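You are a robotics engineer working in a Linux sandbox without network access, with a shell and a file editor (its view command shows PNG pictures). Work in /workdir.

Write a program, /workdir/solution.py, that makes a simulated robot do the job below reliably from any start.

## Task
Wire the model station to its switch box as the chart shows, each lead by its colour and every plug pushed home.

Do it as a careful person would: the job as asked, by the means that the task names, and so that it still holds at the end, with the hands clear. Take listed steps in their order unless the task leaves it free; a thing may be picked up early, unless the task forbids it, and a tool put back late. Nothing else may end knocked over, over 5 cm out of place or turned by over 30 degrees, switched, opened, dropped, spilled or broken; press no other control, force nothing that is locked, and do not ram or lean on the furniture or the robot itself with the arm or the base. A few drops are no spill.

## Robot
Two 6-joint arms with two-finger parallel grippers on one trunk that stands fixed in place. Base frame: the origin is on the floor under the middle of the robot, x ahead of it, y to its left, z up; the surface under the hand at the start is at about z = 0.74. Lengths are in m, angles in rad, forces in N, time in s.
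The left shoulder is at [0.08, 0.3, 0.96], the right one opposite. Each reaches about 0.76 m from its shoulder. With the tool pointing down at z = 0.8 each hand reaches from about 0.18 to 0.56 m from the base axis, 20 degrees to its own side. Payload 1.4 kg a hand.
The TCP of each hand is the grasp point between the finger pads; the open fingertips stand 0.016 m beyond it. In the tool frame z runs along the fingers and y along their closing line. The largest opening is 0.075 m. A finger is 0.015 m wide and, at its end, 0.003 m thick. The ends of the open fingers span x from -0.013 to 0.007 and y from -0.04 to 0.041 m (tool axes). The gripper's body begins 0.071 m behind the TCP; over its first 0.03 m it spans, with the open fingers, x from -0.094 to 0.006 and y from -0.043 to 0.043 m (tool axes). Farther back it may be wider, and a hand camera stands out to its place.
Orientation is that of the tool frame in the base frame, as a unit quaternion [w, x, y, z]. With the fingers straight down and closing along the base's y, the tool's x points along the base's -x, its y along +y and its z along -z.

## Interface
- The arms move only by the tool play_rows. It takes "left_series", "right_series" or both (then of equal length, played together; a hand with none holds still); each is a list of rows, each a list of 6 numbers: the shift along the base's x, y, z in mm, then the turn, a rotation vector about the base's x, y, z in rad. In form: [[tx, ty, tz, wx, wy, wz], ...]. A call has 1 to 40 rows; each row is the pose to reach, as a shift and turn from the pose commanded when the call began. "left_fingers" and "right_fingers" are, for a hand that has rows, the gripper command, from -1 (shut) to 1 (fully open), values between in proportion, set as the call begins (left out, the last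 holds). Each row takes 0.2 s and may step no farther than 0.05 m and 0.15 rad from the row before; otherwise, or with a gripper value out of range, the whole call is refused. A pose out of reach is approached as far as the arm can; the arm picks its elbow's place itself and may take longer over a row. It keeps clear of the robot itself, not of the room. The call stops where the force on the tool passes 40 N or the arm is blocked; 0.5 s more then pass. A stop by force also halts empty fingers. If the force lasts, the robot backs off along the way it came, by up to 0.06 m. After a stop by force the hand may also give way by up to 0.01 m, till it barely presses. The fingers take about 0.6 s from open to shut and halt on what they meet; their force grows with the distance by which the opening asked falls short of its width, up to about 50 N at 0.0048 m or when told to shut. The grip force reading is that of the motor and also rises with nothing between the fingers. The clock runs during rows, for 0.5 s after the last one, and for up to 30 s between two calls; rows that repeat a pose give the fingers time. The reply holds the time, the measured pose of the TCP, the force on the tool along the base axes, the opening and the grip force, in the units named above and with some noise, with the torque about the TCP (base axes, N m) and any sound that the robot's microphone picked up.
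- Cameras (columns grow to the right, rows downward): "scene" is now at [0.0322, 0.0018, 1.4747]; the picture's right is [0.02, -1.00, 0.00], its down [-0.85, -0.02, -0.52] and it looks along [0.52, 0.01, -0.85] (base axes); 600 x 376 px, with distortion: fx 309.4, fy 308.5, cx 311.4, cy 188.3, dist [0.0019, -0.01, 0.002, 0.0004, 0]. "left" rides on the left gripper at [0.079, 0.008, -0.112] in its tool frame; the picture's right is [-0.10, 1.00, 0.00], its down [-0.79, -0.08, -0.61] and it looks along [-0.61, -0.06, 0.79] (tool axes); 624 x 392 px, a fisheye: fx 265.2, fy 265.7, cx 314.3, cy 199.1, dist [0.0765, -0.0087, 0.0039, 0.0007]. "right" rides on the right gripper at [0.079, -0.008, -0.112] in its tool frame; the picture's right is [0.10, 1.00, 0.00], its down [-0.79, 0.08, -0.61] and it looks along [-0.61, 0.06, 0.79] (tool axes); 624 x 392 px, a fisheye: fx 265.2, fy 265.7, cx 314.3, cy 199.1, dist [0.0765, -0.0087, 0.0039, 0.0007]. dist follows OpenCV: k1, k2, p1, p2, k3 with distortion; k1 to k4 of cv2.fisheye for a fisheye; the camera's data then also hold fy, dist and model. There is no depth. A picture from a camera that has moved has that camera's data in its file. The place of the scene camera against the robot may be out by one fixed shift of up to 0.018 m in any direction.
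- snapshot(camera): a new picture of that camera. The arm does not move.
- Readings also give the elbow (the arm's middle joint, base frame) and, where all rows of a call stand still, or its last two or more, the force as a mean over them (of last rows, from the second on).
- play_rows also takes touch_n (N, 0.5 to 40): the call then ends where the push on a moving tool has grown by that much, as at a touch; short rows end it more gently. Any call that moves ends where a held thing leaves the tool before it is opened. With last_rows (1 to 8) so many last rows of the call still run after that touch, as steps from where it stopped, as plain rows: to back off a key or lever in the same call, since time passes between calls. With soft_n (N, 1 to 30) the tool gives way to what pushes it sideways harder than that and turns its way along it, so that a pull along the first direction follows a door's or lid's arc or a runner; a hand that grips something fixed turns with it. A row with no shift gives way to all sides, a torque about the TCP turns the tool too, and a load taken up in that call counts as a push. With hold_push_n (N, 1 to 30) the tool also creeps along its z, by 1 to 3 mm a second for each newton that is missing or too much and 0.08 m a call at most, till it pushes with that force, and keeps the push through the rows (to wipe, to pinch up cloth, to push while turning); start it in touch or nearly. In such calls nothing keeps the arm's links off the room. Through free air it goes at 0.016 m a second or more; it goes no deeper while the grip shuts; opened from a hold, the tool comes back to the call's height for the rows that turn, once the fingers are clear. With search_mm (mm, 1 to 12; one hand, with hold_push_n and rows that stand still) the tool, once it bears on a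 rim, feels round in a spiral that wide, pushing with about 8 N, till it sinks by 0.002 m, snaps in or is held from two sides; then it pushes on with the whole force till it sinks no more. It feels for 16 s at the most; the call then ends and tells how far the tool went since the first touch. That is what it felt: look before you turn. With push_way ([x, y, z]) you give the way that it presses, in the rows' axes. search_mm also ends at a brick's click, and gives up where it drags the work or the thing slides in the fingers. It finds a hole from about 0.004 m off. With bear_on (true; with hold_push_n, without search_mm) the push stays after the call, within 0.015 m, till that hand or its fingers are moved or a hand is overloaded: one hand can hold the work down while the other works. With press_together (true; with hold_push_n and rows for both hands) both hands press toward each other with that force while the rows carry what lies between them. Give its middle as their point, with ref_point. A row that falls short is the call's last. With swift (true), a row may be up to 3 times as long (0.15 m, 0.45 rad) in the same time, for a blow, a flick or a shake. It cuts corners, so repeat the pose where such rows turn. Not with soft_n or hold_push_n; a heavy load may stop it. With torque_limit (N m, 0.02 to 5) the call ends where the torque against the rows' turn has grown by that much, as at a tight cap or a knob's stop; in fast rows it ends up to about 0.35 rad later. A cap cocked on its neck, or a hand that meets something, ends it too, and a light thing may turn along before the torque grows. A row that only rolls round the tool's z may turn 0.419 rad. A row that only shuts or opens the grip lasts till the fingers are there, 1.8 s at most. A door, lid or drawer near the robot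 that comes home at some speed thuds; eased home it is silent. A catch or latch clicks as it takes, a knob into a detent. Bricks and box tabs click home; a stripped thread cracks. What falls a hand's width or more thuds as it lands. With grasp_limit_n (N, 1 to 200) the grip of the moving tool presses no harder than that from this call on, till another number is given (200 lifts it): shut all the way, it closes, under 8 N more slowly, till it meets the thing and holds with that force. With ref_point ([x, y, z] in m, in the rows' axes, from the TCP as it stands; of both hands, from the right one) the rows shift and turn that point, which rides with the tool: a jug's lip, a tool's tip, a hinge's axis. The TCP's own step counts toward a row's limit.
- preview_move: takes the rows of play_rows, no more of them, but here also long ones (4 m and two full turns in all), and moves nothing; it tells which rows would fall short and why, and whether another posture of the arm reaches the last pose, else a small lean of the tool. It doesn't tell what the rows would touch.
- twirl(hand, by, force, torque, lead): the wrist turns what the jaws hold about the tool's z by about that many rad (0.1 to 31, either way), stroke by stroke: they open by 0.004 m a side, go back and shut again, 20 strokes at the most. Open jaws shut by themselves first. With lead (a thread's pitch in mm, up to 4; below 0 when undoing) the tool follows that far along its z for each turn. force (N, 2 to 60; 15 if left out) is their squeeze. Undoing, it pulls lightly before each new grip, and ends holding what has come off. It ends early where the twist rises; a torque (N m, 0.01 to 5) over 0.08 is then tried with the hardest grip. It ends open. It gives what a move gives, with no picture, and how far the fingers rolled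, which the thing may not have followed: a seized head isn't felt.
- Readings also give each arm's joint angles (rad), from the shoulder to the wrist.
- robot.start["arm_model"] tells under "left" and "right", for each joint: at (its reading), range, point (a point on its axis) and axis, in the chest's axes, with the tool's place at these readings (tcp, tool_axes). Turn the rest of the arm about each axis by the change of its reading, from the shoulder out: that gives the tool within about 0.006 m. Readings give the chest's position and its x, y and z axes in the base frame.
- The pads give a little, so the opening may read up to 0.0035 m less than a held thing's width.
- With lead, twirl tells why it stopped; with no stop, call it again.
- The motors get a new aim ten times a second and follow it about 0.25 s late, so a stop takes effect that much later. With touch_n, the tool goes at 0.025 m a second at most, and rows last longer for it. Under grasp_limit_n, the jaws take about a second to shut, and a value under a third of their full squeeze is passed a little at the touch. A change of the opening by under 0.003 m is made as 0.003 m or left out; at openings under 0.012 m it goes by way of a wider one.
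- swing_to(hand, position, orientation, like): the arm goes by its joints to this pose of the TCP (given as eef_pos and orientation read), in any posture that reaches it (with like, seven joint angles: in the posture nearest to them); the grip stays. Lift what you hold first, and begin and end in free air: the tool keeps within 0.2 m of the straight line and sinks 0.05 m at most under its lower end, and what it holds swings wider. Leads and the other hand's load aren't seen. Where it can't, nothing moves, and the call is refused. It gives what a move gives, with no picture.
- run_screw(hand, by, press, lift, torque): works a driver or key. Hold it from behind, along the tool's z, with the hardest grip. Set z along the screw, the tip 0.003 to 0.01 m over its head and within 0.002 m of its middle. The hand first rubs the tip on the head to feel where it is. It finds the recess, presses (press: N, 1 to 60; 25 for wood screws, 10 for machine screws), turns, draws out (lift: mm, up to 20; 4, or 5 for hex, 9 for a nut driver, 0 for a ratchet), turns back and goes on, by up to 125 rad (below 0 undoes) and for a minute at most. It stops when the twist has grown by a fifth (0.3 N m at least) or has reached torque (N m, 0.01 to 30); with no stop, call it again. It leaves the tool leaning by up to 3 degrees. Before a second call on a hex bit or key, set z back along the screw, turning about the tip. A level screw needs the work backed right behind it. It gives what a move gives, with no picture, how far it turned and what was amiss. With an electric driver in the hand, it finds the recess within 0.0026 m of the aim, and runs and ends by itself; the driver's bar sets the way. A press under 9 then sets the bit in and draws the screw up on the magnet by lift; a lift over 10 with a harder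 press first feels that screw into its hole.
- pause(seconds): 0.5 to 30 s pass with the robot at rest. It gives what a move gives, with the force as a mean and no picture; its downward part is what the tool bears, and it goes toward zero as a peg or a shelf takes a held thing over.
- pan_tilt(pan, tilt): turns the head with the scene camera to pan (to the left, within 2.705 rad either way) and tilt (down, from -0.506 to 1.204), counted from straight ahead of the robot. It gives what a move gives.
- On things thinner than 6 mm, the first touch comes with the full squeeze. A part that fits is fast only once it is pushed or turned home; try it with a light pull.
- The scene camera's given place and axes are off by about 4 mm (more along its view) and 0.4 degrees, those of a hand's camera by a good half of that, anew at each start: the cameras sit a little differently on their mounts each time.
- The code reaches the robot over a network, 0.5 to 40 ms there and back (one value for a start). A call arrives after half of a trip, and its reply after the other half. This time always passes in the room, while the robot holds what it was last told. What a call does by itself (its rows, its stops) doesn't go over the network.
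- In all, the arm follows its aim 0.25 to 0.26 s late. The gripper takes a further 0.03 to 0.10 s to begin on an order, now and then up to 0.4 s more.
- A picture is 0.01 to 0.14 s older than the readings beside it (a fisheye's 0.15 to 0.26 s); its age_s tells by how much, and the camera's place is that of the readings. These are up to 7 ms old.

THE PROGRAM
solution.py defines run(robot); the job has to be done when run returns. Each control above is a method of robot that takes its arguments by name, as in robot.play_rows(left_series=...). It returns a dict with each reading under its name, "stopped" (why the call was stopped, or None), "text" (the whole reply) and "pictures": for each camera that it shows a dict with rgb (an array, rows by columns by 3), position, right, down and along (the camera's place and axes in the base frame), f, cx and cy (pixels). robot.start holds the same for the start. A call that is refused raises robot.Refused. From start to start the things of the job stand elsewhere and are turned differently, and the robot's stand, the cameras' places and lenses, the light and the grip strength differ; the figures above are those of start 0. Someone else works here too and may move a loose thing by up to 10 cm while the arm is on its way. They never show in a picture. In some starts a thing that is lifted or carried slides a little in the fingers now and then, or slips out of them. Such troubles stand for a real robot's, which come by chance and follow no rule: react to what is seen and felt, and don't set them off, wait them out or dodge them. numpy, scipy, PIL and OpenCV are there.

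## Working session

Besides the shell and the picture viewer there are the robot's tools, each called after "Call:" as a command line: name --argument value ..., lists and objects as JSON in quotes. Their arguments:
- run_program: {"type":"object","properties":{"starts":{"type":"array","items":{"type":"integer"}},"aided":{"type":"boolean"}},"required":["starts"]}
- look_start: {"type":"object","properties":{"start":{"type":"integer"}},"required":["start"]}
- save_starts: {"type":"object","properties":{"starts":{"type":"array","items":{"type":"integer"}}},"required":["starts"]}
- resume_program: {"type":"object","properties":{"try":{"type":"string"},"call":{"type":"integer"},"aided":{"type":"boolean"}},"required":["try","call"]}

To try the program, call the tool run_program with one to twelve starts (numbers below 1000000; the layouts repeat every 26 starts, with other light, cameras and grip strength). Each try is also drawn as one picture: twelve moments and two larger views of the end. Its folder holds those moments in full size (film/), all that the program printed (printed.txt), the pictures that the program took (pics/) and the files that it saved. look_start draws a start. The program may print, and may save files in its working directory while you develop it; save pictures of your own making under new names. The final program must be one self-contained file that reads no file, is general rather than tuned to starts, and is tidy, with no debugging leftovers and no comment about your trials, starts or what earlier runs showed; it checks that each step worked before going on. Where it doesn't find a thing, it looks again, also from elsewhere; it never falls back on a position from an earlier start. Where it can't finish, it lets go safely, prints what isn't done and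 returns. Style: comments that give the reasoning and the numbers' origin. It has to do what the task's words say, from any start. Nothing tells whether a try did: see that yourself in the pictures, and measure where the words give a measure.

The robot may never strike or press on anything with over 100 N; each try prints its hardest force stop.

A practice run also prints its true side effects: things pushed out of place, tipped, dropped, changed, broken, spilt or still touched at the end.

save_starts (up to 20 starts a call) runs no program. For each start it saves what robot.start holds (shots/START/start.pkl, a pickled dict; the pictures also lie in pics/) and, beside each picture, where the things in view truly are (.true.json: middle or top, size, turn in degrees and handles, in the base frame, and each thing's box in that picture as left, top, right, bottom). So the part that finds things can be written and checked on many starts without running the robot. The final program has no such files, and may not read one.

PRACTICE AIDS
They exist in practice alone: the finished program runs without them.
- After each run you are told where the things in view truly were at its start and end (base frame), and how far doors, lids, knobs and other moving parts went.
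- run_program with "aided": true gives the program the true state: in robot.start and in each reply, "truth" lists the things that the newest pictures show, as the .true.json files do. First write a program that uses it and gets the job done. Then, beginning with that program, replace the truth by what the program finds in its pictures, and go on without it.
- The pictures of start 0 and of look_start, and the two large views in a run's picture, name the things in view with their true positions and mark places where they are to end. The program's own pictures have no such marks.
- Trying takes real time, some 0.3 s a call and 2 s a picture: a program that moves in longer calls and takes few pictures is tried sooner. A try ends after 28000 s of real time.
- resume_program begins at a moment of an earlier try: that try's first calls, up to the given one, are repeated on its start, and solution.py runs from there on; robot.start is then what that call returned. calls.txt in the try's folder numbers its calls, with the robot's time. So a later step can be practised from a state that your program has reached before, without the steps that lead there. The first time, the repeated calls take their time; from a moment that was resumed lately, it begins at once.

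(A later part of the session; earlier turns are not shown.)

View /workdir/v/a.png

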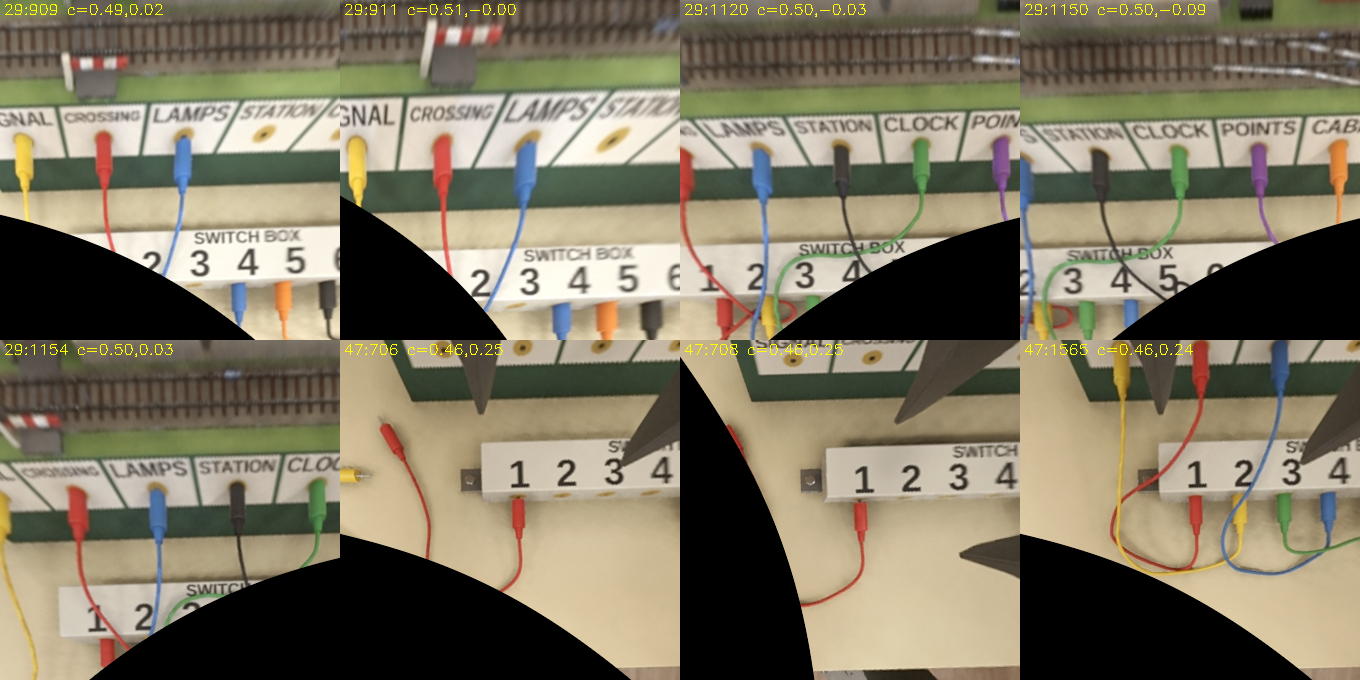

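```bash
cd /workdir && wc -l src/*.py && cat b.sh && cat sub.py && cat src/a_geom.py
```

```text
   112 src/a_geom.py
   317 src/b_arm.py
   278 src/c_rig.py
    51 src/cam.py
   236 src/d_plug.py
   920 src/e_job.py
    40 src/exp1.py
    34 src/exp2.py
    14 src/exp3.py
    23 src/exp4.py
    20 src/exp5.py
    25 src/exp6.py
    17 src/exp7.py
    54 src/kin.py
   105 src/units.py
   111 src/x1.py
    59 src/x2.py
    23 src/x3.py
    24 src/y_dev.py
     5 src/y_dev0.py
    37 src/z_rec.py
  2505 total
#!/bin/bash
./build.sh src/e_job.py "$@" src/y_dev.py src/z_rec.py
def sub(path, pairs):
    s=open(path).read()
    for a,b in pairs:
        assert s.count(a)==1,(path,a,s.count(a))
        s=s.replace(a,b)
    open(path,'w').write(s)
def method(path, name, text, indent="    "):
    """replace def name (up to next def/class/section at same or lower indent) by text"""
    import re
    s=open(path).read()
    m=list(re.finditer(rf"^{indent}def {name}\(.*?(?=^(?:{indent})?(?:def |class |@|# -----)|\Z)", s, re.S|re.M))
    assert len(m)==1,(name,len(m))
    old=m[0].group(0); tail=old[len(old.rstrip("\n")):]
    open(path,'w').write(s[:m[0].start()]+(text.strip("\n")+tail if text else "")+s[m[0].end():])
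import re

import cv2
import numpy as np
from scipy.spatial.transform import Rotation

TABLE = 0.74
UP = np.array([0.0, 0.0, 1.0])
rad = np.radians


# ---------------------------------------------------------------- geometry

def unit(v):
    v = np.asarray(v, float)
    return v / np.linalg.norm(v, axis=-1, keepdims=True)


def rotm(vector):
    return cv2.Rodrigues(np.array(vector, float).reshape(3, 1))[0]


def rotv(matrix):
    return cv2.Rodrigues(np.array(matrix, float))[0].ravel()


def squared_up(columns):
    """The rotation nearest to three rounded axes."""
    u, _, vt = np.linalg.svd(np.array(columns, float).T)
    return u @ vt


def wrap(angle):
    return (angle + np.pi) % (2 * np.pi) - np.pi


def heading(yaw, pitch=0.0):
    yaw, pitch = np.broadcast_arrays(yaw, pitch)
    return np.stack([np.cos(yaw) * np.cos(pitch), np.sin(yaw) * np.cos(pitch), np.sin(pitch)], -1)


def tool_axes(yaw, tilt, lean=0.0):
    """Fingers down, tilted toward the heading yaw and then leant about that heading."""
    return rotm([0, 0, yaw]) @ rotm([lean, 0, 0]) @ rotm([0, -tilt, 0]) @ np.diag([-1.0, 1.0, -1.0])


def lattice(origin, across, down, nx, ny):
    return origin + np.arange(nx)[None, :, None] * across + np.arange(ny)[:, None, None] * down


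def vertex(three):
    """Offset of a parabola's top from the middle one of three samples."""
    bend = 2 * three[1] - three[0] - three[2]
    return 0.5 * (three[2] - three[0]) / bend if bend > 1e-9 else 0.0


class View:
    """A picture with its camera model; p and R are the camera's place and axes."""

    def __init__(self, picture):
        self.rgb = np.asarray(picture["rgb"], np.float32)
        # Red and blue are enough to tell gold, white, green and black apart.
        self.tone = np.ascontiguousarray(self.rgb[..., ::2])
        self.given_p = np.array(picture["position"], float)
        self.given_R = squared_up([picture["right"], picture["down"], picture["along"]])
        self.p, self.R = self.given_p, self.given_R
        self.f = np.array([picture["f"], picture.get("fy", picture["f"])])
        self.c = np.array([picture["cx"], picture["cy"]])
        self.k = np.array(picture.get("dist", np.zeros(5)), float)
        self.fisheye = picture.get("model") == "fisheye"
        self.free = np.ones(self.rgb.shape[:2], np.uint8)  # pixels that the robot does not cover
        if self.fisheye:
            rows, cols = np.indices(self.free.shape)
            self.free[np.hypot(cols - self.c[0], rows - self.c[1]) > 1.19 * self.f[0]] = 0  # black beyond the lens
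        self.maps = {}

    def project(self, points):
        x, y, z = np.moveaxis((np.asarray(points, float) - self.p) @ self.R, -1, 0)
        k = self.k
        if self.fisheye:
            r = np.hypot(x, y) + 1e-12
            t = np.minimum(np.arctan2(r, z), 1.6)
            t2 = t * t
            s = t * (1 + t2 * (k[0] + t2 * (k[1] + t2 * (k[2] + t2 * k[3])))) / r
            return np.stack([x * s, y * s], -1) * self.f + self.c
        z = np.maximum(z, 0.6 * np.hypot(x, y) + 1e-9)  # the lens model folds back far outside the picture
        x, y = x / z, y / z
        r2 = x * x + y * y
        s = 1 + r2 * (k[0] + r2 * (k[1] + r2 * k[4]))
        return np.stack([x * s + 2 * k[2] * x * y + k[3] * (r2 + 2 * x * x),
                         y * s + k[2] * (r2 + 2 * y * y) + 2 * k[3] * x * y], -1) * self.f + self.c

    @staticmethod
    def pick(image, uv):
        uv = np.asarray(uv, np.float32)
        grid = uv.reshape(-1, uv.shape[-2] if uv.ndim > 2 else 1, 2)
        values = cv2.remap(image, grid, None, cv2.INTER_LINEAR)
        return values.reshape(uv.shape[:-1] + image.shape[2:])

    def sample(self, image, points):
        return self.pick(image, self.project(points))

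    def sees(self, points):
        return self.sample(self.free, points) > 0

    def cover(self, corners, margin):
        """Marks the outline of a convex solid, grown by margin pixels, as hidden."""
        hull = cv2.convexHull(np.round(self.project(corners)).astype(np.int32))
        cv2.fillConvexPoly(self.free, hull, 0)
        if margin:
            cv2.polylines(self.free, [hull], True, 0, 2 * margin)
```

```bash
cd /workdir && cat src/b_arm.py
```

```text
# ---------------------------------------------------------------- arms

JOINTS = [0, 1, 3, 4, 5, 6]  # the model's third joint is a dummy
# N m/rad: the slope of the torque reading over the lag behind the command, pressing on a fixed thing.
STIFFNESS = np.array([80.0, 80.0, 80.0, 10.0, 10.0, 10.0])
# rad per N m that the joints bend beyond their motors: what the readings move while a plug stands in its socket.
BENDING = np.array([0.0018, 0.0004, 0.0003, 0.004, 0.004, 0.0])
# Corners of one finger in the tool frame: x, thickness, z (measured in side views).
FINGER = np.array([[0.0065, 0.002, 0.015], [-0.004, 0.002, 0.015], [0.007, 0.007, -0.008],
                   [-0.024, 0.007, -0.008], [0.008, 0.030, -0.058], [-0.068, 0.030, -0.058]])
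# The gripper's body, and last the hand's camera and its bracket, which count as balls of 30 mm radius.
HAND = np.array([[x, y, z] for x in (-0.094, 0.006) for y in (-0.043, 0, 0.043) for z in (-0.071, -0.11)]
                + [[0.079, 0, -0.112], [0.04, 0, -0.12]])


class Setback(Exception):
    """A step did not work; the job goes on by looking again."""


class Chain:
    """Kinematics of one arm."""

    def __init__(self, model, chest):
        self.at = np.array(model["at"])[JOINTS]
        self.low, self.high = np.array(model["range"])[JOINTS].T
        self.points = np.array(model["point"])[JOINTS] + chest
        self.axes = unit(np.array(model["axis"])[JOINTS])
        self.tcp = np.array(model["tcp"]) + chest
        self.tool = squared_up(model["tool_axes"])
        self.hand = np.linalg.norm(self.tcp - self.points[3])  # from the wrist to the TCP

    def frames(self, q):
        """The tool's place and axes, and a point on and the direction of each joint's axis."""
        R, t, points, axes = np.eye(3), np.zeros(3), [], []
        for point, axis, angle in zip(self.points, self.axes, q - self.at):
            points.append(R @ point + t)
            axes.append(R @ axis)
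            R = R @ rotm(axis * angle)
            t = points[-1] - R @ point
        return R @ self.tcp + t, R @ self.tool, np.array(points), np.array(axes)

    def pose(self, q):
        return self.frames(q)[:2]

    def jacobian(self, q, at):
        _, _, points, axes = self.frames(q)
        return np.vstack([np.cross(axes, at - points).T, axes.T])

    def weight_torques(self, q):
        """Gravity's torque on each joint, for a rough guess of the links' masses (kg)."""
        p, R, points, axes = self.frames(q)
        links = [(1.0, points[1:3].mean(0)), (0.9, points[2:4].mean(0)), (0.4, points[3:5].mean(0)),
                 (0.4, points[5]), (0.7, p - 0.12 * R[:, 2])]
        torques = np.zeros(6)
        for n, (mass, middle) in enumerate(links, 2):
            torques[:n] += (np.cross(middle - points[:n], -9.8 * mass * UP) * axes[:n]).sum(1)
        return torques

    def solve(self, p, R, q=None):
        """Joint angles for a tool pose, elbow up, whatever the joints' limits; None if out of reach."""
        if np.linalg.norm(p - self.hand * R[:, 2] - self.points[0]) > 0.6:  # far beyond upper arm and forearm
            return None
        if q is None:
            swing = np.arctan2(*(p - self.hand * R[:, 2] - self.points[0])[1::-1])
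            roll = wrap(np.arctan2(-R[0, 1], R[1, 1]) - swing)
            q = np.array([swing * self.axes[0, 2], 0.6, 1.4, 0.6, 1.57, -roll * self.axes[0, 2]])
        for _ in range(25):
            at, turned, points, axes = self.frames(q)
            miss = np.r_[p - at, 0.2 * rotv(R @ turned.T)]  # 0.2 m, the hand's length, weighs turn against shift
            if np.abs(miss).max() < 3e-5:
                return q
            J = np.vstack([np.cross(axes, at - points).T, 0.2 * axes.T])
            step = np.linalg.solve(J.T @ J + 2e-5 * np.eye(6), J.T @ miss)
            q = q + step * min(1.0, 0.5 / np.abs(step).max())
            q[2] = max(q[2], 0.05)
        return None

    def room(self, q):
        """rad left to the nearest joint limit; an elbow under 0.3 rad counts as stretched out."""
        return min((q - self.low).min(), (self.high - q).min(), q[2] - 0.3)


class Arm:
    """Moves one arm in terms of where its hand truly is."""

    # Unknowns per arm and their spread: joint zeros (rad), sag (rad per N m), camera mount (m, rad).
    MEAN = np.r_[np.zeros(6), 0, 0.002, 0, 0.009, 0.006, 0, np.zeros(6)]
    SPREAD = np.r_[[0.03] * 6, 1e-5, 0.002, 0.002, 0.01, 0.01, 0.01, [0.0025] * 3, [0.004] * 3]

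    def __init__(self, robot, side):
        self.robot, self.side = robot, side
        self.sign = 1 if side == "left" else -1
        self.chain = Chain(robot.start["arm_model"][side], np.array(robot.start["chest position"]))
        self.errors = self.MEAN.copy()
        self.rest = (np.zeros(3), np.eye(3))  # what the newest picture showed beyond the model
        self.read(robot.start)
        self.command = self.q.copy()
        self.lead = np.zeros(6)  # by which the command makes up for friction
        self.bend = np.zeros(6)  # of the joints under the present push
        self.sounds, self.shut, self.still = "", False, True
        self.adrift = False  # after a stop, the pose from which the robot counts its rows is only roughly known

    def read(self, reply):
        R = Rotation.from_quat(np.roll(reply[self.side + "_orientation"], -1)).as_matrix()
        # The pose reads finer than the joint angles do.
        rough = np.array(reply[self.side + "_joint angles"])[JOINTS]
        fine = self.chain.solve(np.array(reply[self.side + "_eef_pos"]), R, rough)
        self.q = rough if fine is None else fine
        self.gap = reply[self.side + "_finger_gap"]
        self.force = np.array(reply[self.side + "_force"])
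        self.reply = reply

    def offsets(self, q):
        return self.errors[:6] + self.errors[6:12] * self.chain.weight_torques(q)

    def pose(self, q=None):
        q = self.q - self.bend if q is None else q
        p, R = self.chain.pose(q + self.offsets(q))
        shift, turn = self.rest
        return turn @ p + shift, turn @ R

    def angles(self, p, R, near=None):
        """Motor angles that truly bring the tool to this pose, or None."""
        shift, turn = self.rest
        q = self.chain.solve(turn.T @ (p - shift), turn.T @ R, near)
        return None if q is None else q - self.offsets(q - self.errors[:6])

    def hull(self, pose, gap):
        """Points on the hand, the fingers' first, and how far it reaches around each."""
        p, R = pose
        fingers = np.vstack(self.fingers(pose, gap))
        points = np.vstack([fingers, (fingers + np.roll(fingers, 2, 0)) / 2, HAND @ R.T + p])
        return points, np.r_[np.zeros(len(points) - 2), 0.03, 0.03]

    def spare(self, q, gap=0.028):
        """How far the hand stays off the robot's own body, both truly and by the readings, which the robot goes by.

        The plate and the shoulders on it are as large as preview_move takes them to be.
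        """
        points, radii = map(np.concatenate, zip(self.hull(self.chain.pose(q), gap), self.hull(self.pose(q), gap)))
        x, y, z = points.T
        plate = np.linalg.norm(np.maximum([x - 0.16, np.abs(y) - 0.41, z - 0.848], 0), axis=0)
        shoulder = np.linalg.norm(np.maximum([np.hypot(x - 0.06, np.abs(y) - 0.3) - 0.06, z - 1.0], 0), axis=0)
        return (np.minimum(plate, shoulder) - radii).min()

    def room(self, p, R, gap=0.028):
        """rad left to the joints' limits, with 0.1 m of room to the robot's body counted as one; -1 out of reach."""
        q = self.angles(p, R)
        return -1.0 if q is None else min(self.chain.room(q), self.spare(q, gap) / 0.1)

    def torques(self, q, force, at):
        """What the joints must give for the hand to exert just this force at a point."""
        return self.chain.jacobian(q, at)[:3].T @ force

    def play(self, commands, opening=None, step=0.04, hold=1, **options):
        """Runs the joints through these commands, step m a row at most. False if the robot stopped it."""
        path, last = [], self.command
        for q in commands:
            n = 1
            while True:
                qs = [last + (q - last) * k / n for k in range(n + 1)]
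                poses = [self.chain.pose(x) for x in qs]
                # 0.13 rad leaves a margin to the 0.15 rad that a row may turn.
                excess = max(max(np.linalg.norm(b[0] - a[0]) / step, np.linalg.norm(rotv(b[1] @ a[1].T)) / 0.13)
                             for a, b in zip(poses, poses[1:]))
                if excess <= 1:
                    break
                n = int(np.ceil(n * excess))
            path += list(zip(qs[1:], poses[1:]))
            last = q
        path += path[-1:] * hold
        self.still = hold >= 2
        if opening is not None:
            self.shut = opening == 0
            options[self.side + "_fingers"] = float(np.clip(2 * opening / 0.075 - 1, -1, 1))
        while path:
            p0, R0 = self.chain.pose(self.command)
            # Rotation vectors stay unambiguous while a call turns by well under half a turn.
            count = next((k for k, (_, (_, R)) in enumerate(path[:40]) if np.trace(R @ R0.T) < -0.5), 40)
            rows = [np.r_[1000 * (p - p0), rotv(R @ R0.T)].round(5).tolist() for _, (p, R) in path[:count]]
            self.read(self.robot.play_rows(**{self.side + "_series": rows}, **options))
            self.sounds += "".join(self.reply["text"].partition("heard")[2].splitlines()[:1])
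            TRACE(self, path[len(rows) - 1][0])
            done = len(rows)
            if self.reply["stopped"] or "out of reach" in self.reply["text"]:
                self.adrift = True
                # A row that the robot reaches only with a small lean of the tool ends the call, but counts as played.
                short = re.search(r"\(row (\d+):.*short by ([\d.]+) m and ([\d.]+) rad", self.reply["text"])
                if self.reply["stopped"] or not short or float(short[2]) > 0.003 or float(short[3]) > 0.1:
                    self.command, self.bend = self.q.copy(), np.zeros(6)
                    return False
                done = int(short[1])
            self.command, path = path[done - 1][0], path[done:]
        return True

    def swing(self, p, R):
        """The one move that takes a whole pose and not a shift, after which the command is known again."""
        q, like = self.near(p, R), np.zeros(7)
        like[JOINTS] = q
        p, R = self.chain.pose(q)
        self.read(self.robot.swing_to(hand=self.side, position=p.tolist(), like=like.tolist(),
                                      orientation=np.roll(Rotation.from_matrix(R).as_quat(), 1).tolist()))
        self.adrift = bool(self.reply["stopped"])
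        self.command = self.q.copy() if self.adrift else q

    def move(self, commands, **options):
        """A move through free air, which nothing should stop or hold back."""
        self.bend = np.zeros(6)
        if not self.play(commands, **options):
            raise Setback("the arm was stopped")
        self.lead = np.clip(0.7 * (self.command - self.q), -0.02, 0.02)

    def lag(self):
        return np.linalg.norm(self.chain.pose(self.command)[0] - self.chain.pose(self.q)[0])

    def grip(self, opening):
        self.play([self.command], opening=opening, hold=5)  # 1.2 s: the fingers may begin 0.5 s late

    def path(self, poses):
        """Commands that lead through tool poses on straight lines."""
        p0, R0 = self.pose()
        q, commands = self.q, []
        for p, R in poses:
            end = self.angles(p, R)
            if end is None:
                raise Setback("out of reach")
            n = int(np.ceil(np.linalg.norm(p - p0) / 0.04))
            start, turn = q, rotv(R @ R0.T)
            for k in np.arange(1, n) / n:
                # The turn follows the joints, so that the wrist goes round the way it can.
                between = start + (end - start) * k
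                q = self.angles(p0 + (p - p0) * k, self.pose(between)[1], between)
                commands.append(between if q is None or self.chain.room(q) < 0 else q)
            commands.append(end)
            q, p0, R0 = end, p, R
        return commands

    def go(self, poses, **options):
        self.move(self.path(poses), **options)

    def near(self, p, R):
        q = self.angles(p, R, self.q)
        if q is None:
            raise Setback("out of reach")
        return q

    def step(self, p, R):
        """A small move. Friction stops the joints short, so the command learns to lead by most of what is missed."""
        goal, lead = self.near(p, R), self.lead
        self.move([goal + lead], step=0.012)
        self.lead = np.clip(lead + 0.7 * (goal - self.q), -0.02, 0.02)

    def settle(self, p, R, within=0.0008):
        for _ in range(5):
            self.step(p, R)
            if np.linalg.norm(self.pose()[0] - p) < within:
                break

    def press(self, p, R, force, at, step=0.008):
        """Builds up a force, acting at the tool's point at, in a pose that is already in touch.

        Commanding the tool deeper would fold the soft wrist; each joint is given just its own share instead.
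        """
        q = self.near(p, R)
        torques = self.torques(q, force, p + R @ at)
        self.bend = BENDING * torques
        return self.play([q + self.lead + torques / STIFFNESS + self.bend], step=step, hold=2)

    def strength(self, q, way, at):
        """The hardest push in N, up to 30. An arm counts as blocked once it lags by 0.2 m, or its wrist by 0.5 rad."""
        give = self.torques(q, way, at) * (1 / STIFFNESS + BENDING)
        here = self.chain.pose(q)[0]
        return next((force for force in range(30, 0, -1)
                     if self.chain.room(q + force * give) > 0.03 and np.abs(force * give).max() < 0.42
                     and np.linalg.norm(self.chain.pose(q + force * give)[0] - here) < 0.17), 0)

    def fingers(self, pose=None, gap=None):
        """The corners of both fingers in the base frame."""
        p, R = pose or self.pose()
        half = (self.gap if gap is None else gap) / 2
        corners = np.vstack([FINGER * [1, 0, 1], FINGER]) + [0, half, 0]
        return [(corners * [1, s, 1]) @ R.T + p for s in (1, -1)]

    def place(self, view):
        """Puts a picture's camera where the model of the arm's errors says it is."""
        p0, R0 = self.chain.pose(self.q)
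        p, R = self.pose()
        view.p = p + R @ (R0.T @ (view.given_p - p0) + self.errors[12:15])
        view.R = R @ rotm(self.errors[15:]) @ R0.T @ view.given_R

    def pin(self, view):
        """The reverse: takes the hand to be where a tracked picture says."""
        p, R = view.p, view.R
        self.rest = (np.zeros(3), np.eye(3))
        self.place(view)
        turn = R @ view.R.T
        self.rest = (p - turn @ view.p, turn)
        view.p, view.R = p, R

    def sensitivity(self, view):
        """Shift and turn of the camera for a change in each unknown."""
        J = self.chain.jacobian(self.q + self.offsets(self.q), view.p)
        return np.hstack([J, J * self.chain.weight_torques(self.q), np.kron(np.eye(2), self.pose()[1])])

    def snapshot(self):
        if not self.still:  # the arm trails by 0.26 s, and a picture is up to 0.26 s older than the readings
            self.play([self.command], hold=2)
        view = View(self.robot.snapshot(camera=self.side)["pictures"][self.side])
        self.place(view)
        for finger in self.fingers():
            view.cover(finger, 2)
        # The gripper's body fills the middle of the picture's bottom.
        rows, cols = view.free.shape
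        view.free[int(0.74 * rows):, int(0.2 * cols):int(0.8 * cols)] = 0
        return view
```

```bash
cd /workdir && sed -n 1,420p src/e_job.py
```

```text
# ---------------------------------------------------------------- the job

# The chart: each lead's socket on the box and on the station, counted from the left and from 0.
WIRING = {"red": (0, 1), "yellow": (1, 0), "green": (2, 4), "blue": (3, 2), "orange": (4, 6), "black": (5, 3),
          "purple": (6, 5)}
# The chart sets no order. A wired cord loops from the box's front to the station, so outer sockets go first, and the
# two cords that have to cross the middle go last.
ORDER = [("purple", 0), ("purple", 1), ("black", 0), ("orange", 0), ("orange", 1), ("red", 0), ("red", 1),
         ("yellow", 0), ("yellow", 1), ("blue", 0), ("blue", 1), ("green", 0), ("green", 1), ("black", 1)]
# Tilts of the hand in degrees and their cost. 35 suits the fingers' sloping front and keeps the camera off the table;
# steeper ones serve where the camera would meet the robot's body.
TILTS = {35: 0, 31: 0.3, 40: 0.4, 25: 0.5, 15: 0.7, 7: 0.9, 0: 1.1}
PAD = np.array([0.001, 0.0, 0.011])  # the middle of the pads at a lying plug's height, in the tool frame
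CORD = 0.27  # m from a plug's tail to its twin's
# Where a plug can be held: place ahead of its nose, and radius there. Pin and cord serve to draw it out of a heap.
PARTS = {"body": (-BODY / 2, RADIUS), "pin": (0.009, 0.002), "cord": (-BODY - CONE - 0.005, 0.002)}
WIDE, NARROW = 0.008, 0.0045  # room to each side between the open fingers; a plug is placed to about 2 mm
STANDOFF = 0.014  # from the pin's tip to the face while the hand comes down, inside any cord that hangs there
SURE = 0.62  # plugs in plain sight score 0.75 or more, other things 0.55 at most
RELAY = 6  # what it costs to lay a plug down and take it again; a fair grip costs under 1


class Grip:
    """How a hand takes a plug: its tilt, its lean, its heading against the plug's, and by which part.

    A direct grip is one with which the plug can go straight into its socket.
    """

    def __init__(self, arm, tilt, lean=0.0, skew=0.0, part="body", margin=WIDE, direct=False):
        self.arm, self.tilt, self.lean, self.skew, self.part, self.margin = arm, tilt, lean, skew, part, margin
        self.direct, self.reversed = direct, abs(skew) > np.pi / 2
        # Steep fingers jut out ahead, so they must sit farther back to stay off the box's upper edge.
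        self.along = min(-0.015, 0.0205 * tilt - 0.0275) if direct else PARTS[part][0]
        # A skewed plug needs more room between the fingers.
        self.opening = 2 * (PARTS[part][1] + margin) + 0.02 * abs(np.sin(skew))

    def pose(self, plug, follow=0.0):
        """Pads around the part and the lowest fingertip on the table; the tilt follows a share of the plug's pitch."""
        R = tool_axes(plug.yaw + self.skew, self.tilt + follow * plug.pitch * np.cos(self.skew), self.lean)
        p = plug.at(self.along) - R @ PAD
        p[2] += TABLE - np.vstack(self.arm.fingers((p, R), self.opening))[:, 2].min()
        return p, R

    def held(self):
        """The plug in the tool frame, if it is taken by its body as meant."""
        axis = np.array([-np.cos(self.tilt), 0, np.sin(self.tilt)])
        return Plug(PAD - axis * self.along, axis)


def crowding(view, plug, part, margin):
    """The cost of what lies where the fingers would land and sweep: about 12 for a cord right across."""
    along, radius = PARTS[part]
    across = np.linspace(radius + 0.003, radius + margin + 0.004, 6)
    points = (plug.at(along + np.linspace(-0.014 if part == "body" else -0.009, 0.007, 9))[:, None]
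              + np.r_[across, -across][:, None] * unit(np.cross(UP, plug.axis)))
    # Seen at a slant, the plug itself covers some of these places.
    beside = np.abs((points - plug.nose) @ unit(np.cross(plug.axis, plug.middle - view.p))) > radius + 0.0025
    share = np.where(view.sees(points) & beside, view.sample(view.clutter, points), 0.03).mean()
    return float(np.clip(60 * (share - 0.015), 0, 12))


class Socket:
    """A held plug before its socket; places are those of the pin's tip: depth behind the face, aside, higher."""

    def __init__(self, arm, held, target, reserve=0):
        """A plan asks for a reserve of 1, since the plug will not be held quite as planned."""
        self.arm, self.held, self.target, self.reserve = arm, held, target, reserve
        self.tall = target.nose[2] > TABLE + 0.04  # the station's front, not the box's
        self.axes = np.array([target.axis, unit(np.cross(UP, target.axis)), UP])
        self.usable = any(self.fits(lean) for lean in rad([0, 10, -10, 20, -20]))

    def fits(self, lean):
        """Lines the plug up with the socket at this lean of the hand; True if the arm can lead it in and push."""
        arm, held, target = self.arm, self.held, self.target
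        tilt = np.arctan2(held.axis[2], -held.axis[0])
        R = tool_axes(target.yaw, tilt, lean)
        self.R = rotm(np.cross(R @ held.axis, target.axis)) @ R
        q = arm.angles(*self.pose(PIN))
        # With the elbow bent by less than 0.6 rad, the arm is too near its full reach to be led finely.
        # Steep fingers would meet the models on the station; flat ones bring the camera down among the cords.
        if q is None or q[2] < 0.6 + 0.15 * self.reserve or not rad(27 if self.tall else -5) < tilt < rad(46):
            return False
        self.strength = arm.strength(q, target.axis, target.nose)
        return self.strength > 15 + self.reserve and arm.room(*self.pose(-STANDOFF), 0.011) > 0.03 + 0.04 * self.reserve

    def headroom(self):
        """How far the fingers' sloping fronts stay before the upper edge of the face when the plug is home."""
        p, R = self.pose(PIN)
        depth, _, height = self.axes @ ((FINGER[1::2] * [1, 0, 1]) @ R.T + p - self.target.nose).T
        return -np.interp(0.0275 if self.tall else 0.0154, height, depth)

    def pose(self, depth, aside=0.0, higher=0.0):
        return self.target.nose + np.array([depth, aside, higher]) @ self.axes - self.R @ self.held.at(PIN), self.R

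    def tip(self):
        return self.axes @ (self.held.moved(*self.arm.pose()).at(PIN) - self.target.nose)

    def press(self, force, *place):
        if not self.arm.press(*self.pose(*place), force * self.target.axis, self.held.at(PIN)):
            raise Setback("the arm was stopped")
        if np.abs(self.tip() - place).max() > 0.012:
            raise Setback("the plug does not meet the face where it should")

    def ease(self):
        """Takes the push away, so that the hand does not spring forward when the fingers open."""
        self.arm.lead = np.zeros(6)
        self.arm.press(*self.pose(*self.tip()), np.zeros(3), self.held.at(PIN), step=0.015)

    def back_off(self):
        self.arm.go([self.pose(-STANDOFF, *self.tip()[1:])], step=0.008)


class Job:
    def __init__(self, robot):
        self.robot = robot
        self.arms = [Arm(robot, "left"), Arm(robot, "right")]
        self.rig = Rig(self.arms)
        self.units = (self.rig.box, self.rig.station)
        self.seated = set()  # of places: (colour, 0 for the box or 1 for the station)
        self.unsure = set()  # those among them where no snap was heard
        self.setbacks = dict.fromkeys(ORDER, 0)
        self.cleared = dict.fromkeys(WIRING, 0)  # how often a lead was moved out of another's way
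        self.loose = {colour: [] for colour in WIRING}  # where free plugs were last seen
        self.lost_at = {}  # where to begin looking for a plug that is not in that list
        self.failures = []  # of (place, part) where a grip came to nothing
        self.handled = 0  # counts the times that leads were moved, after which what was seen is stale
        self.tints, self.serves, self.parked = {}, {}, set()
        self.ground = lattice(np.array([0.1, -0.75, TABLE]), np.array([0.003, 0, 0]), np.array([0, 0.003, 0]), 250, 500)
        # For each lead, what else lies there: 0 is bare table, 1 anything, 0.5 unseen.
        self.litter = {colour: np.full(self.ground.shape[:2], 0.5, np.float32) for colour in WIRING}
        self.looks = 0  # since a plug was last reached for
        self.searched = {}  # the count of handlings at which each lead was last searched for

    def home(self, colour, end):
        """The plug as it sits when it is pushed home."""
        return Plug(self.units[end].socket(WIRING[colour][end]), heading(self.units[end].pose[2]))

    def open_ends(self, colour):
        return [end for end in (0, 1) if (colour, end) not in self.seated]

    def anchor(self, colour):
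        """Where the cord is held by a plug that is already home, or None."""
        return next((self.home(colour, end).at(-BODY - CONE) for end in (0, 1) if (colour, end) in self.seated), None)

    def failed_at(self, plug, within=0.015):
        """The parts by which grips on this spot came to nothing."""
        return [part for place, part in self.failures if np.linalg.norm(place - plug.middle) < within]

    def credit(self, plug):
        return plug.score - 0.05 * len(self.failed_at(plug))

    def free_plugs(self, colour):
        """The likeliest of the plugs that were seen, as many as the lead has free."""
        return sorted(self.loose[colour], key=self.credit, reverse=True)[:len(self.open_ends(colour))]

    def found(self, colour):
        return any(self.credit(plug) > SURE for plug in self.loose[colour])

    # ------------------------------------------------------------ moving

    def clearance(self, arm, p, R, gap=0.028):
        """How near the hand comes to anything but the table under its fingertips."""
        points, radii = arm.hull((p, R), gap)
        gaps = [self.rig.distance(points) - radii, (points[:, 2] - TABLE - radii)[-len(HAND):]]
        for place in self.seated:
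            line = self.home(*place).at(-np.linspace(0, BODY + CONE, 5))
            gaps.append(np.linalg.norm(points[:, None] - line, axis=-1).min(1) - radii - RADIUS)
        return min(gap.min() for gap in gaps)

    def park(self, arm):
        """Out to its own side, where it hides nothing and leaves the other arm room."""
        if arm not in self.parked:
            p, R = np.array([0.27, 0.45 * arm.sign, 1.0]), tool_axes(0, 0)
            adrift = arm.adrift
            arm.move(self.route(arm, p - 0.05 * adrift * UP, R, 0.09, [arm.pose()[0]]), hold=2)
            if adrift:
                arm.swing(p, R)
            self.parked.add(arm)

    def route(self, arm, p, R, over, via):
        """Up, across at the lowest height that clears the rig, and down."""
        arm.rest = (np.zeros(3), np.eye(3))
        p0, R0 = arm.pose()
        goal = arm.angles(p, R)
        if goal is None:
            raise Setback("out of reach")
        stops = via + [p]
        for height in TABLE + np.arange(over, 0.28, 0.03):
            poses = [(np.r_[at[:2], max(at[2], height)], arm.pose(arm.q + (goal - arm.q) * k / (len(stops) - 1))[1])
                     for k, at in enumerate(stops)]
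            poses = [(p0 + 0.02 * UP, R0)] * bool(p0[2] < height - 0.03) + poses
            commands = arm.path([pose for pose in poses if arm.room(*pose) > 0] + [(p, R)])
            # Only the way across is checked: both ends were chosen with the clearance that they can have.
            if all(self.clearance(arm, *arm.pose(q)) > 0.015 and arm.spare(q) > 0.008 for q in commands
                   if min(np.linalg.norm((arm.pose(q)[0] - end)[:2]) for end in (p0, p)) > 0.015):
                break
        return commands

    def travel(self, arm, p, R, **options):
        for other in self.arms:
            if other is not arm or arm.adrift:
                self.park(other)
        self.parked.discard(arm)
        arm.move(self.route(arm, p, R, 0.09, [arm.pose()[0]]), hold=2, **options)

    def tow(self, grip, colour, commands):
        """Moves with a plug, a few centimetres at a time, so that a slip or a snag is noticed at once."""
        arm = grip.arm
        trail = [arm.command] * 2
        for command in commands:
            arm.move([command], hold=0, step=0.03)
            self.lost_at[colour] = arm.pose()[0]
            self.check_grip(grip)
            # Free, the hand rests up to 12 mm off its command; 22 mm is a pull of about 8 N.
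            if arm.lag() > 0.022 + 0.01 * arm.adrift:
                arm.move(trail[:-3:-1], step=0.02)
                raise Setback("the cord is caught")
            trail.append(command)

    def carry(self, grip, colour, p, R, over):
        arm, anchor = grip.arm, self.anchor(colour)
        via = [arm.pose()[0]]
        if anchor is not None and np.linalg.norm(anchor - via[0]) > CORD - 0.06:
            via[0] = via[0] + 0.03 * unit(anchor - via[0])  # a stretched cord leaves no length for rising
        start, end = self.rig.box.local(via[0]), self.rig.box.local(p)
        if start[0] > -0.04 and abs(start[1]) > 0.17 and abs(end[1]) < abs(start[1]) - 0.05 and end[0] < 0:
            via.append(self.rig.box.world([-0.09, start[1], 0.05]))  # keeps what trails off the box's corner
        self.tow(grip, colour, self.route(arm, p, R, over, via))

    # ------------------------------------------------------------ seeing

    def look(self, arm, learn=True):
        view = arm.snapshot()
        view.tracked = self.rig.track(arm, view, learn=learn)
        tint = table_colour(view, self.rig)
        self.tints[arm] = self.tints[arm] if tint is None else tint
        sort_colours(view, self.tints[arm])
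        SEEN(self, arm, view)
        return view

    def calibrate(self):
        """Finds the rig with the head, then shows it to each hand's camera from several sides."""
        for arm in self.arms:
            arm.go([(np.array([0.27, 0.45 * arm.sign, 1.0]), tool_axes(0, 0))], opening=0.028)
            self.parked.add(arm)
        for pan, tilt in ((0, 1.0), (0, 0.85), (0.25, 1.0), (-0.25, 1.0)):
            self.robot.pan_tilt(pan=pan, tilt=tilt)
            pose, score = self.rig.locate(View(self.robot.snapshot(camera="scene")["pictures"]["scene"]))
            NOTE("rig", pose, score)
            if score > 0.6:
                break
        else:
            raise Setback("the station is not in sight")
        self.rig.set(pose)
        # Places against the box and the hand's heading and tilt; the first ones show both rows of sockets whole.
        stands = [(-0.02, 0.02, 0.15, 0, 33), (-0.04, 0.10, 0.12, -15, 33), (-0.05, 0.0, 0.09, 0, 35),
                  (0.02, 0.08, 0.10, 10, 33), (0.02, 0.17, 0.13, -45, 25), (-0.06, 0.2, 0.11, -50, 15)]
        for arm in self.arms:
            good = 0
            for x, y, z, yaw, tilt in stands * 2:
                p, R = self.rig.box.world([x, y * arm.sign, z]), tool_axes(rad(yaw * arm.sign), rad(tilt))
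                if good < len(stands) and arm.room(p, R) > 0.05:
                    self.travel(arm, p, R)
                    view = arm.snapshot()
                    if (self.rig.track if good else self.rig.lock)(arm, view):
                        good += 1
                        self.rig.gather(view)
                        tint = table_colour(view, self.rig)
                        self.tints[arm] = self.tints.get(arm) if tint is None else tint
                    NOTE("cal", arm.side, good, getattr(view, "fit", None))
            if good < 3:
                raise Setback(f"the {arm.side} camera does not find the sockets")
        self.rig.learn()

    def in_sight(self, view, points, steepness, distance):
        rays = view.p - points
        length = np.linalg.norm(rays, axis=-1)
        return ((rays[..., 2] > np.sin(rad(steepness)) * length) & (length < distance) & view.sees(points)
                & ~self.rig.hides(view, points))

    def spot(self, view, colours, around, size):
        """Brings the list of free plugs up to date from a picture of the table around a point."""
        cell = 0.002
        points = lattice(np.r_[around[:2] - size / 2, LYING], np.array([cell, 0, 0]), np.array([0, cell, 0]),
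                         *[int(size / cell)] * 2)
        # Flatter than 25 degrees or farther than 0.4 m, a plug is too few pixels to judge.
        useful = self.in_sight(view, points, 25, 0.4)

        def judged(plug):
            """Seen well enough to trust what lies beside it, or that it is gone."""
            off = np.abs(plug.middle - around)[:2].max()
            ends = plug.at(np.array([0.004, -BODY - 0.004]))
            return off < 0.03 or off < size / 2 - 0.02 and self.in_sight(view, ends, 48, 0.35).all()

        for colour in colours:
            anchor, plugs = self.anchor(colour), []
            for plug in spot_plugs(view, colour, points, useful):
                # A plug in a socket looks like one that lies behind it on the table.
                plugged = any(plug.axis @ home.axis > 0.97
                              and np.linalg.norm(np.cross(plug.middle - view.p, unit(home.middle - view.p))) < 0.014
                              for home in (self.home(colour, 0), self.home(colour, 1)))
                on_rig = self.rig.hides(view, plug.at(np.linspace(-BODY, 0, 3))).any()
                if not plugged and not on_rig and (anchor is None or np.linalg.norm(plug.middle - anchor) < CORD + 0.06):
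                    plug.crowding = {(part, margin): crowding(view, plug, part, margin)
                                     for part in PARTS for margin in (WIDE, NARROW)}
                    plug.seen = self.handled if judged(plug) else -1
                    plugs.append(plug)
            NOTE("spot", colour, [(plug.middle, round(np.degrees(plug.yaw)), round(plug.score, 2), plug.seen, round(plug.crowding["body", WIDE], 1)) for plug in plugs])
            old = [plug for plug in self.loose[colour] if not judged(plug)]
            self.loose[colour] = []
            for plug in sorted(plugs + old, key=lambda plug: (plug.seen < self.handled, plug in old, -plug.score)):
                if all(np.linalg.norm(plug.middle - other.middle) > 0.011 + 0.008 * (plug.seen != other.seen)
                       for other in self.loose[colour]):
                    self.loose[colour].append(plug)
            del self.loose[colour][3:]

    def overlook(self, spot, turn=0):
        """A picture from above a point with the nearer hand, whose heading can be turned to see round a cord."""
        arms = sorted(self.arms, key=lambda arm: -arm.sign * spot[1] - 0.1 * (arm not in self.parked))
        for tilt in rad([0, 12, 25, 38]):
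            for arm in arms:
                for yaw in rad((np.array([-20, 10, -50]) - turn) * arm.sign):
                    R = tool_axes(yaw, tilt)
                    # The part of the picture that the fingers leave free lies about 15 degrees ahead of the tool.
                    p = spot - 0.24 * heading(yaw, tilt + rad(15 - 90)) - R @ [0.079, 0, -0.112]
                    if arm.room(p, R, 0.075) > 0.08 and self.clearance(arm, p, R, 0.075) > 0.02:
                        self.travel(arm, p, R, opening=0.075)
                        return self.look(arm)
        return None

    def survey(self, spot, turn=0):
        """Notes the free plugs and the bare table around a point."""
        view = self.overlook(np.r_[spot[:2], LYING], turn)
        if view:
            seen = self.in_sight(view, self.ground, 35, 0.4)
            for colour, litter in self.litter.items():
                others = view.clutter * (cv2.dilate(view.maps[colour], np.ones((5, 5))) < 0.5)
                litter[seen] = view.sample(cv2.dilate(others, np.ones((3, 3))), self.ground[seen])
            self.spot(view, [colour for colour in WIRING if self.open_ends(colour)], spot, 0.5)

    def search(self, colour=None, turn=0):
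        """Goes over the table: all of it, or from where a lead was lost until it is found."""
        spots = [self.rig.box.world([x, y, 0]) for x, y in
                 [(-0.12, -0.2), (-0.1, -0.33), (0.03, -0.3), (0.17, -0.32), (0.07, -0.1), (-0.11, 0.0), (0.07, 0.1),
                  (0.17, 0.32), (0.03, 0.3), (-0.1, 0.33), (-0.12, 0.2)]]
        if colour:
            near, anchor = self.lost_at.get(colour, self.home(colour, 0).nose), self.anchor(colour)
            spots = [near] + sorted((spot for spot in spots if anchor is None or np.linalg.norm(spot - anchor) < CORD + 0.12),
                                    key=lambda spot: np.linalg.norm(spot - near))
        for spot in spots:
            self.survey(spot, turn)
            if colour and self.found(colour):
                break

    def standing_out(self, view, colour, end):
        """How far a plug stands out of its socket in a picture; None if it does not show there."""
        home = self.home(colour, end)
        if not view or not view.sees(home.at(-np.linspace(0, BODY + CONE, 5))).all():
            return None
        plug = fit_plug([view], colour, Plug(home.at(-0.003), home.axis), (0.004, 0.0008, 1e-4, 0.03, 1e-3))
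        NOTE("inspect", colour, end, (home.nose - plug.nose) * 1000, plug.score, view.tracked)
        return float((home.nose - plug.nose) @ home.axis) if plug.score > 0.4 else None

    def shows_empty(self, view, place):
        """Whether a socket's bare ring and hole show in a picture."""
        face = (self.rig.box_front, self.rig.front)[place[1]]
        return bool(view) and any(np.linalg.norm(owner.world(mark) - self.home(*place).nose) < 0.002
                                  for owner, mark, _ in face.matches(view, 0.003))

    # ------------------------------------------------------------ planning

    def choose_grip(self, plug, place, limit=40):
        """The cost of the cheapest grip that an arm can take, for a place or for none, and the grip."""
        options = []
        for arm in self.arms:
            for tilt, tilt_cost in TILTS.items():
                if place and (arm, tilt, place) not in self.serves:
                    held = Grip(arm, rad(tilt), direct=True).held()
                    self.serves[arm, tilt, place] = Socket(arm, held, self.home(*place), 1).usable
                for part, margin in plug.crowding or [("body", WIDE)]:
                    cost = (tilt_cost + plug.crowding.get((part, margin), 0) + 0.7 * (margin == NARROW)
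                            + (part != "body") * (0.5 + tilt / 20) - 0.3 * (arm.sign * plug.nose[1] > 0)
                            + sum(1 + 2 * (part == failed) for place, failed in self.failures
                                  if np.linalg.norm(place - plug.middle) < 0.015))
                    for back in (0, 180):
                        direct = self.serves.get((arm, tilt, place), False) and part == "body" and not back
                        if direct or tilt in (35, 15, 0):
                            options += [(cost + RELAY * (not direct) + (lean / 12) ** 2 + (skew / 22) ** 2 * WIDE / margin,
                                         arm, (tilt, lean, skew + back), part, margin, direct)
                                        for lean in (0, 10, -10, 20, -20, 30, -30) for skew in range(-60, 61, 10)]
        reaches = {}
        for cost, arm, angles, part, margin, direct in sorted(options, key=lambda option: option[0]):
            if cost > limit:
                break
            key = (arm, angles, part)
            if reaches.get(key, True):
                grip = Grip(arm, *wrap(rad(angles)), part, margin, direct)
                p, R = grip.pose(plug)
                reaches[key] = arm.room(p, R) > 0.07 and arm.room(p + 0.03 * UP, R) > 0.04
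                if reaches[key] and self.clearance(arm, p, R, grip.opening) > 0.003:
                    return cost, grip
        return 99, None

    def before_socket(self, colour, plug):
        """Whether a plug lies where its twin and the cord would cover it once that is in the box."""
        x, y, _ = self.rig.box.local(plug.middle) - self.rig.box.local(self.home(colour, 0).nose)
        return -0.16 < x < 0 and abs(y) < 0.07

    def under_loop(self, colour, plug, margin=0.0):
        """Whether a plug lies where this lead will hang: a loop of 0.27 m bulges 0.11 m to one side."""
        x, y, _ = self.rig.box.local(plug.middle)
        middle = np.mean([self.rig.box.local(self.home(colour, end).nose)[1] for end in (0, 1)])
        return abs(x) < 0.085 + margin and abs(y - middle) < 0.11 + margin

    def awkward(self, colour, plug):
        """Whether the twin would be left hard to take if this plug were simply drawn to the box."""
        twin = next((other for other in self.free_plugs(colour) if other is not plug and other.score > SURE), None)
        if twin is None:
```

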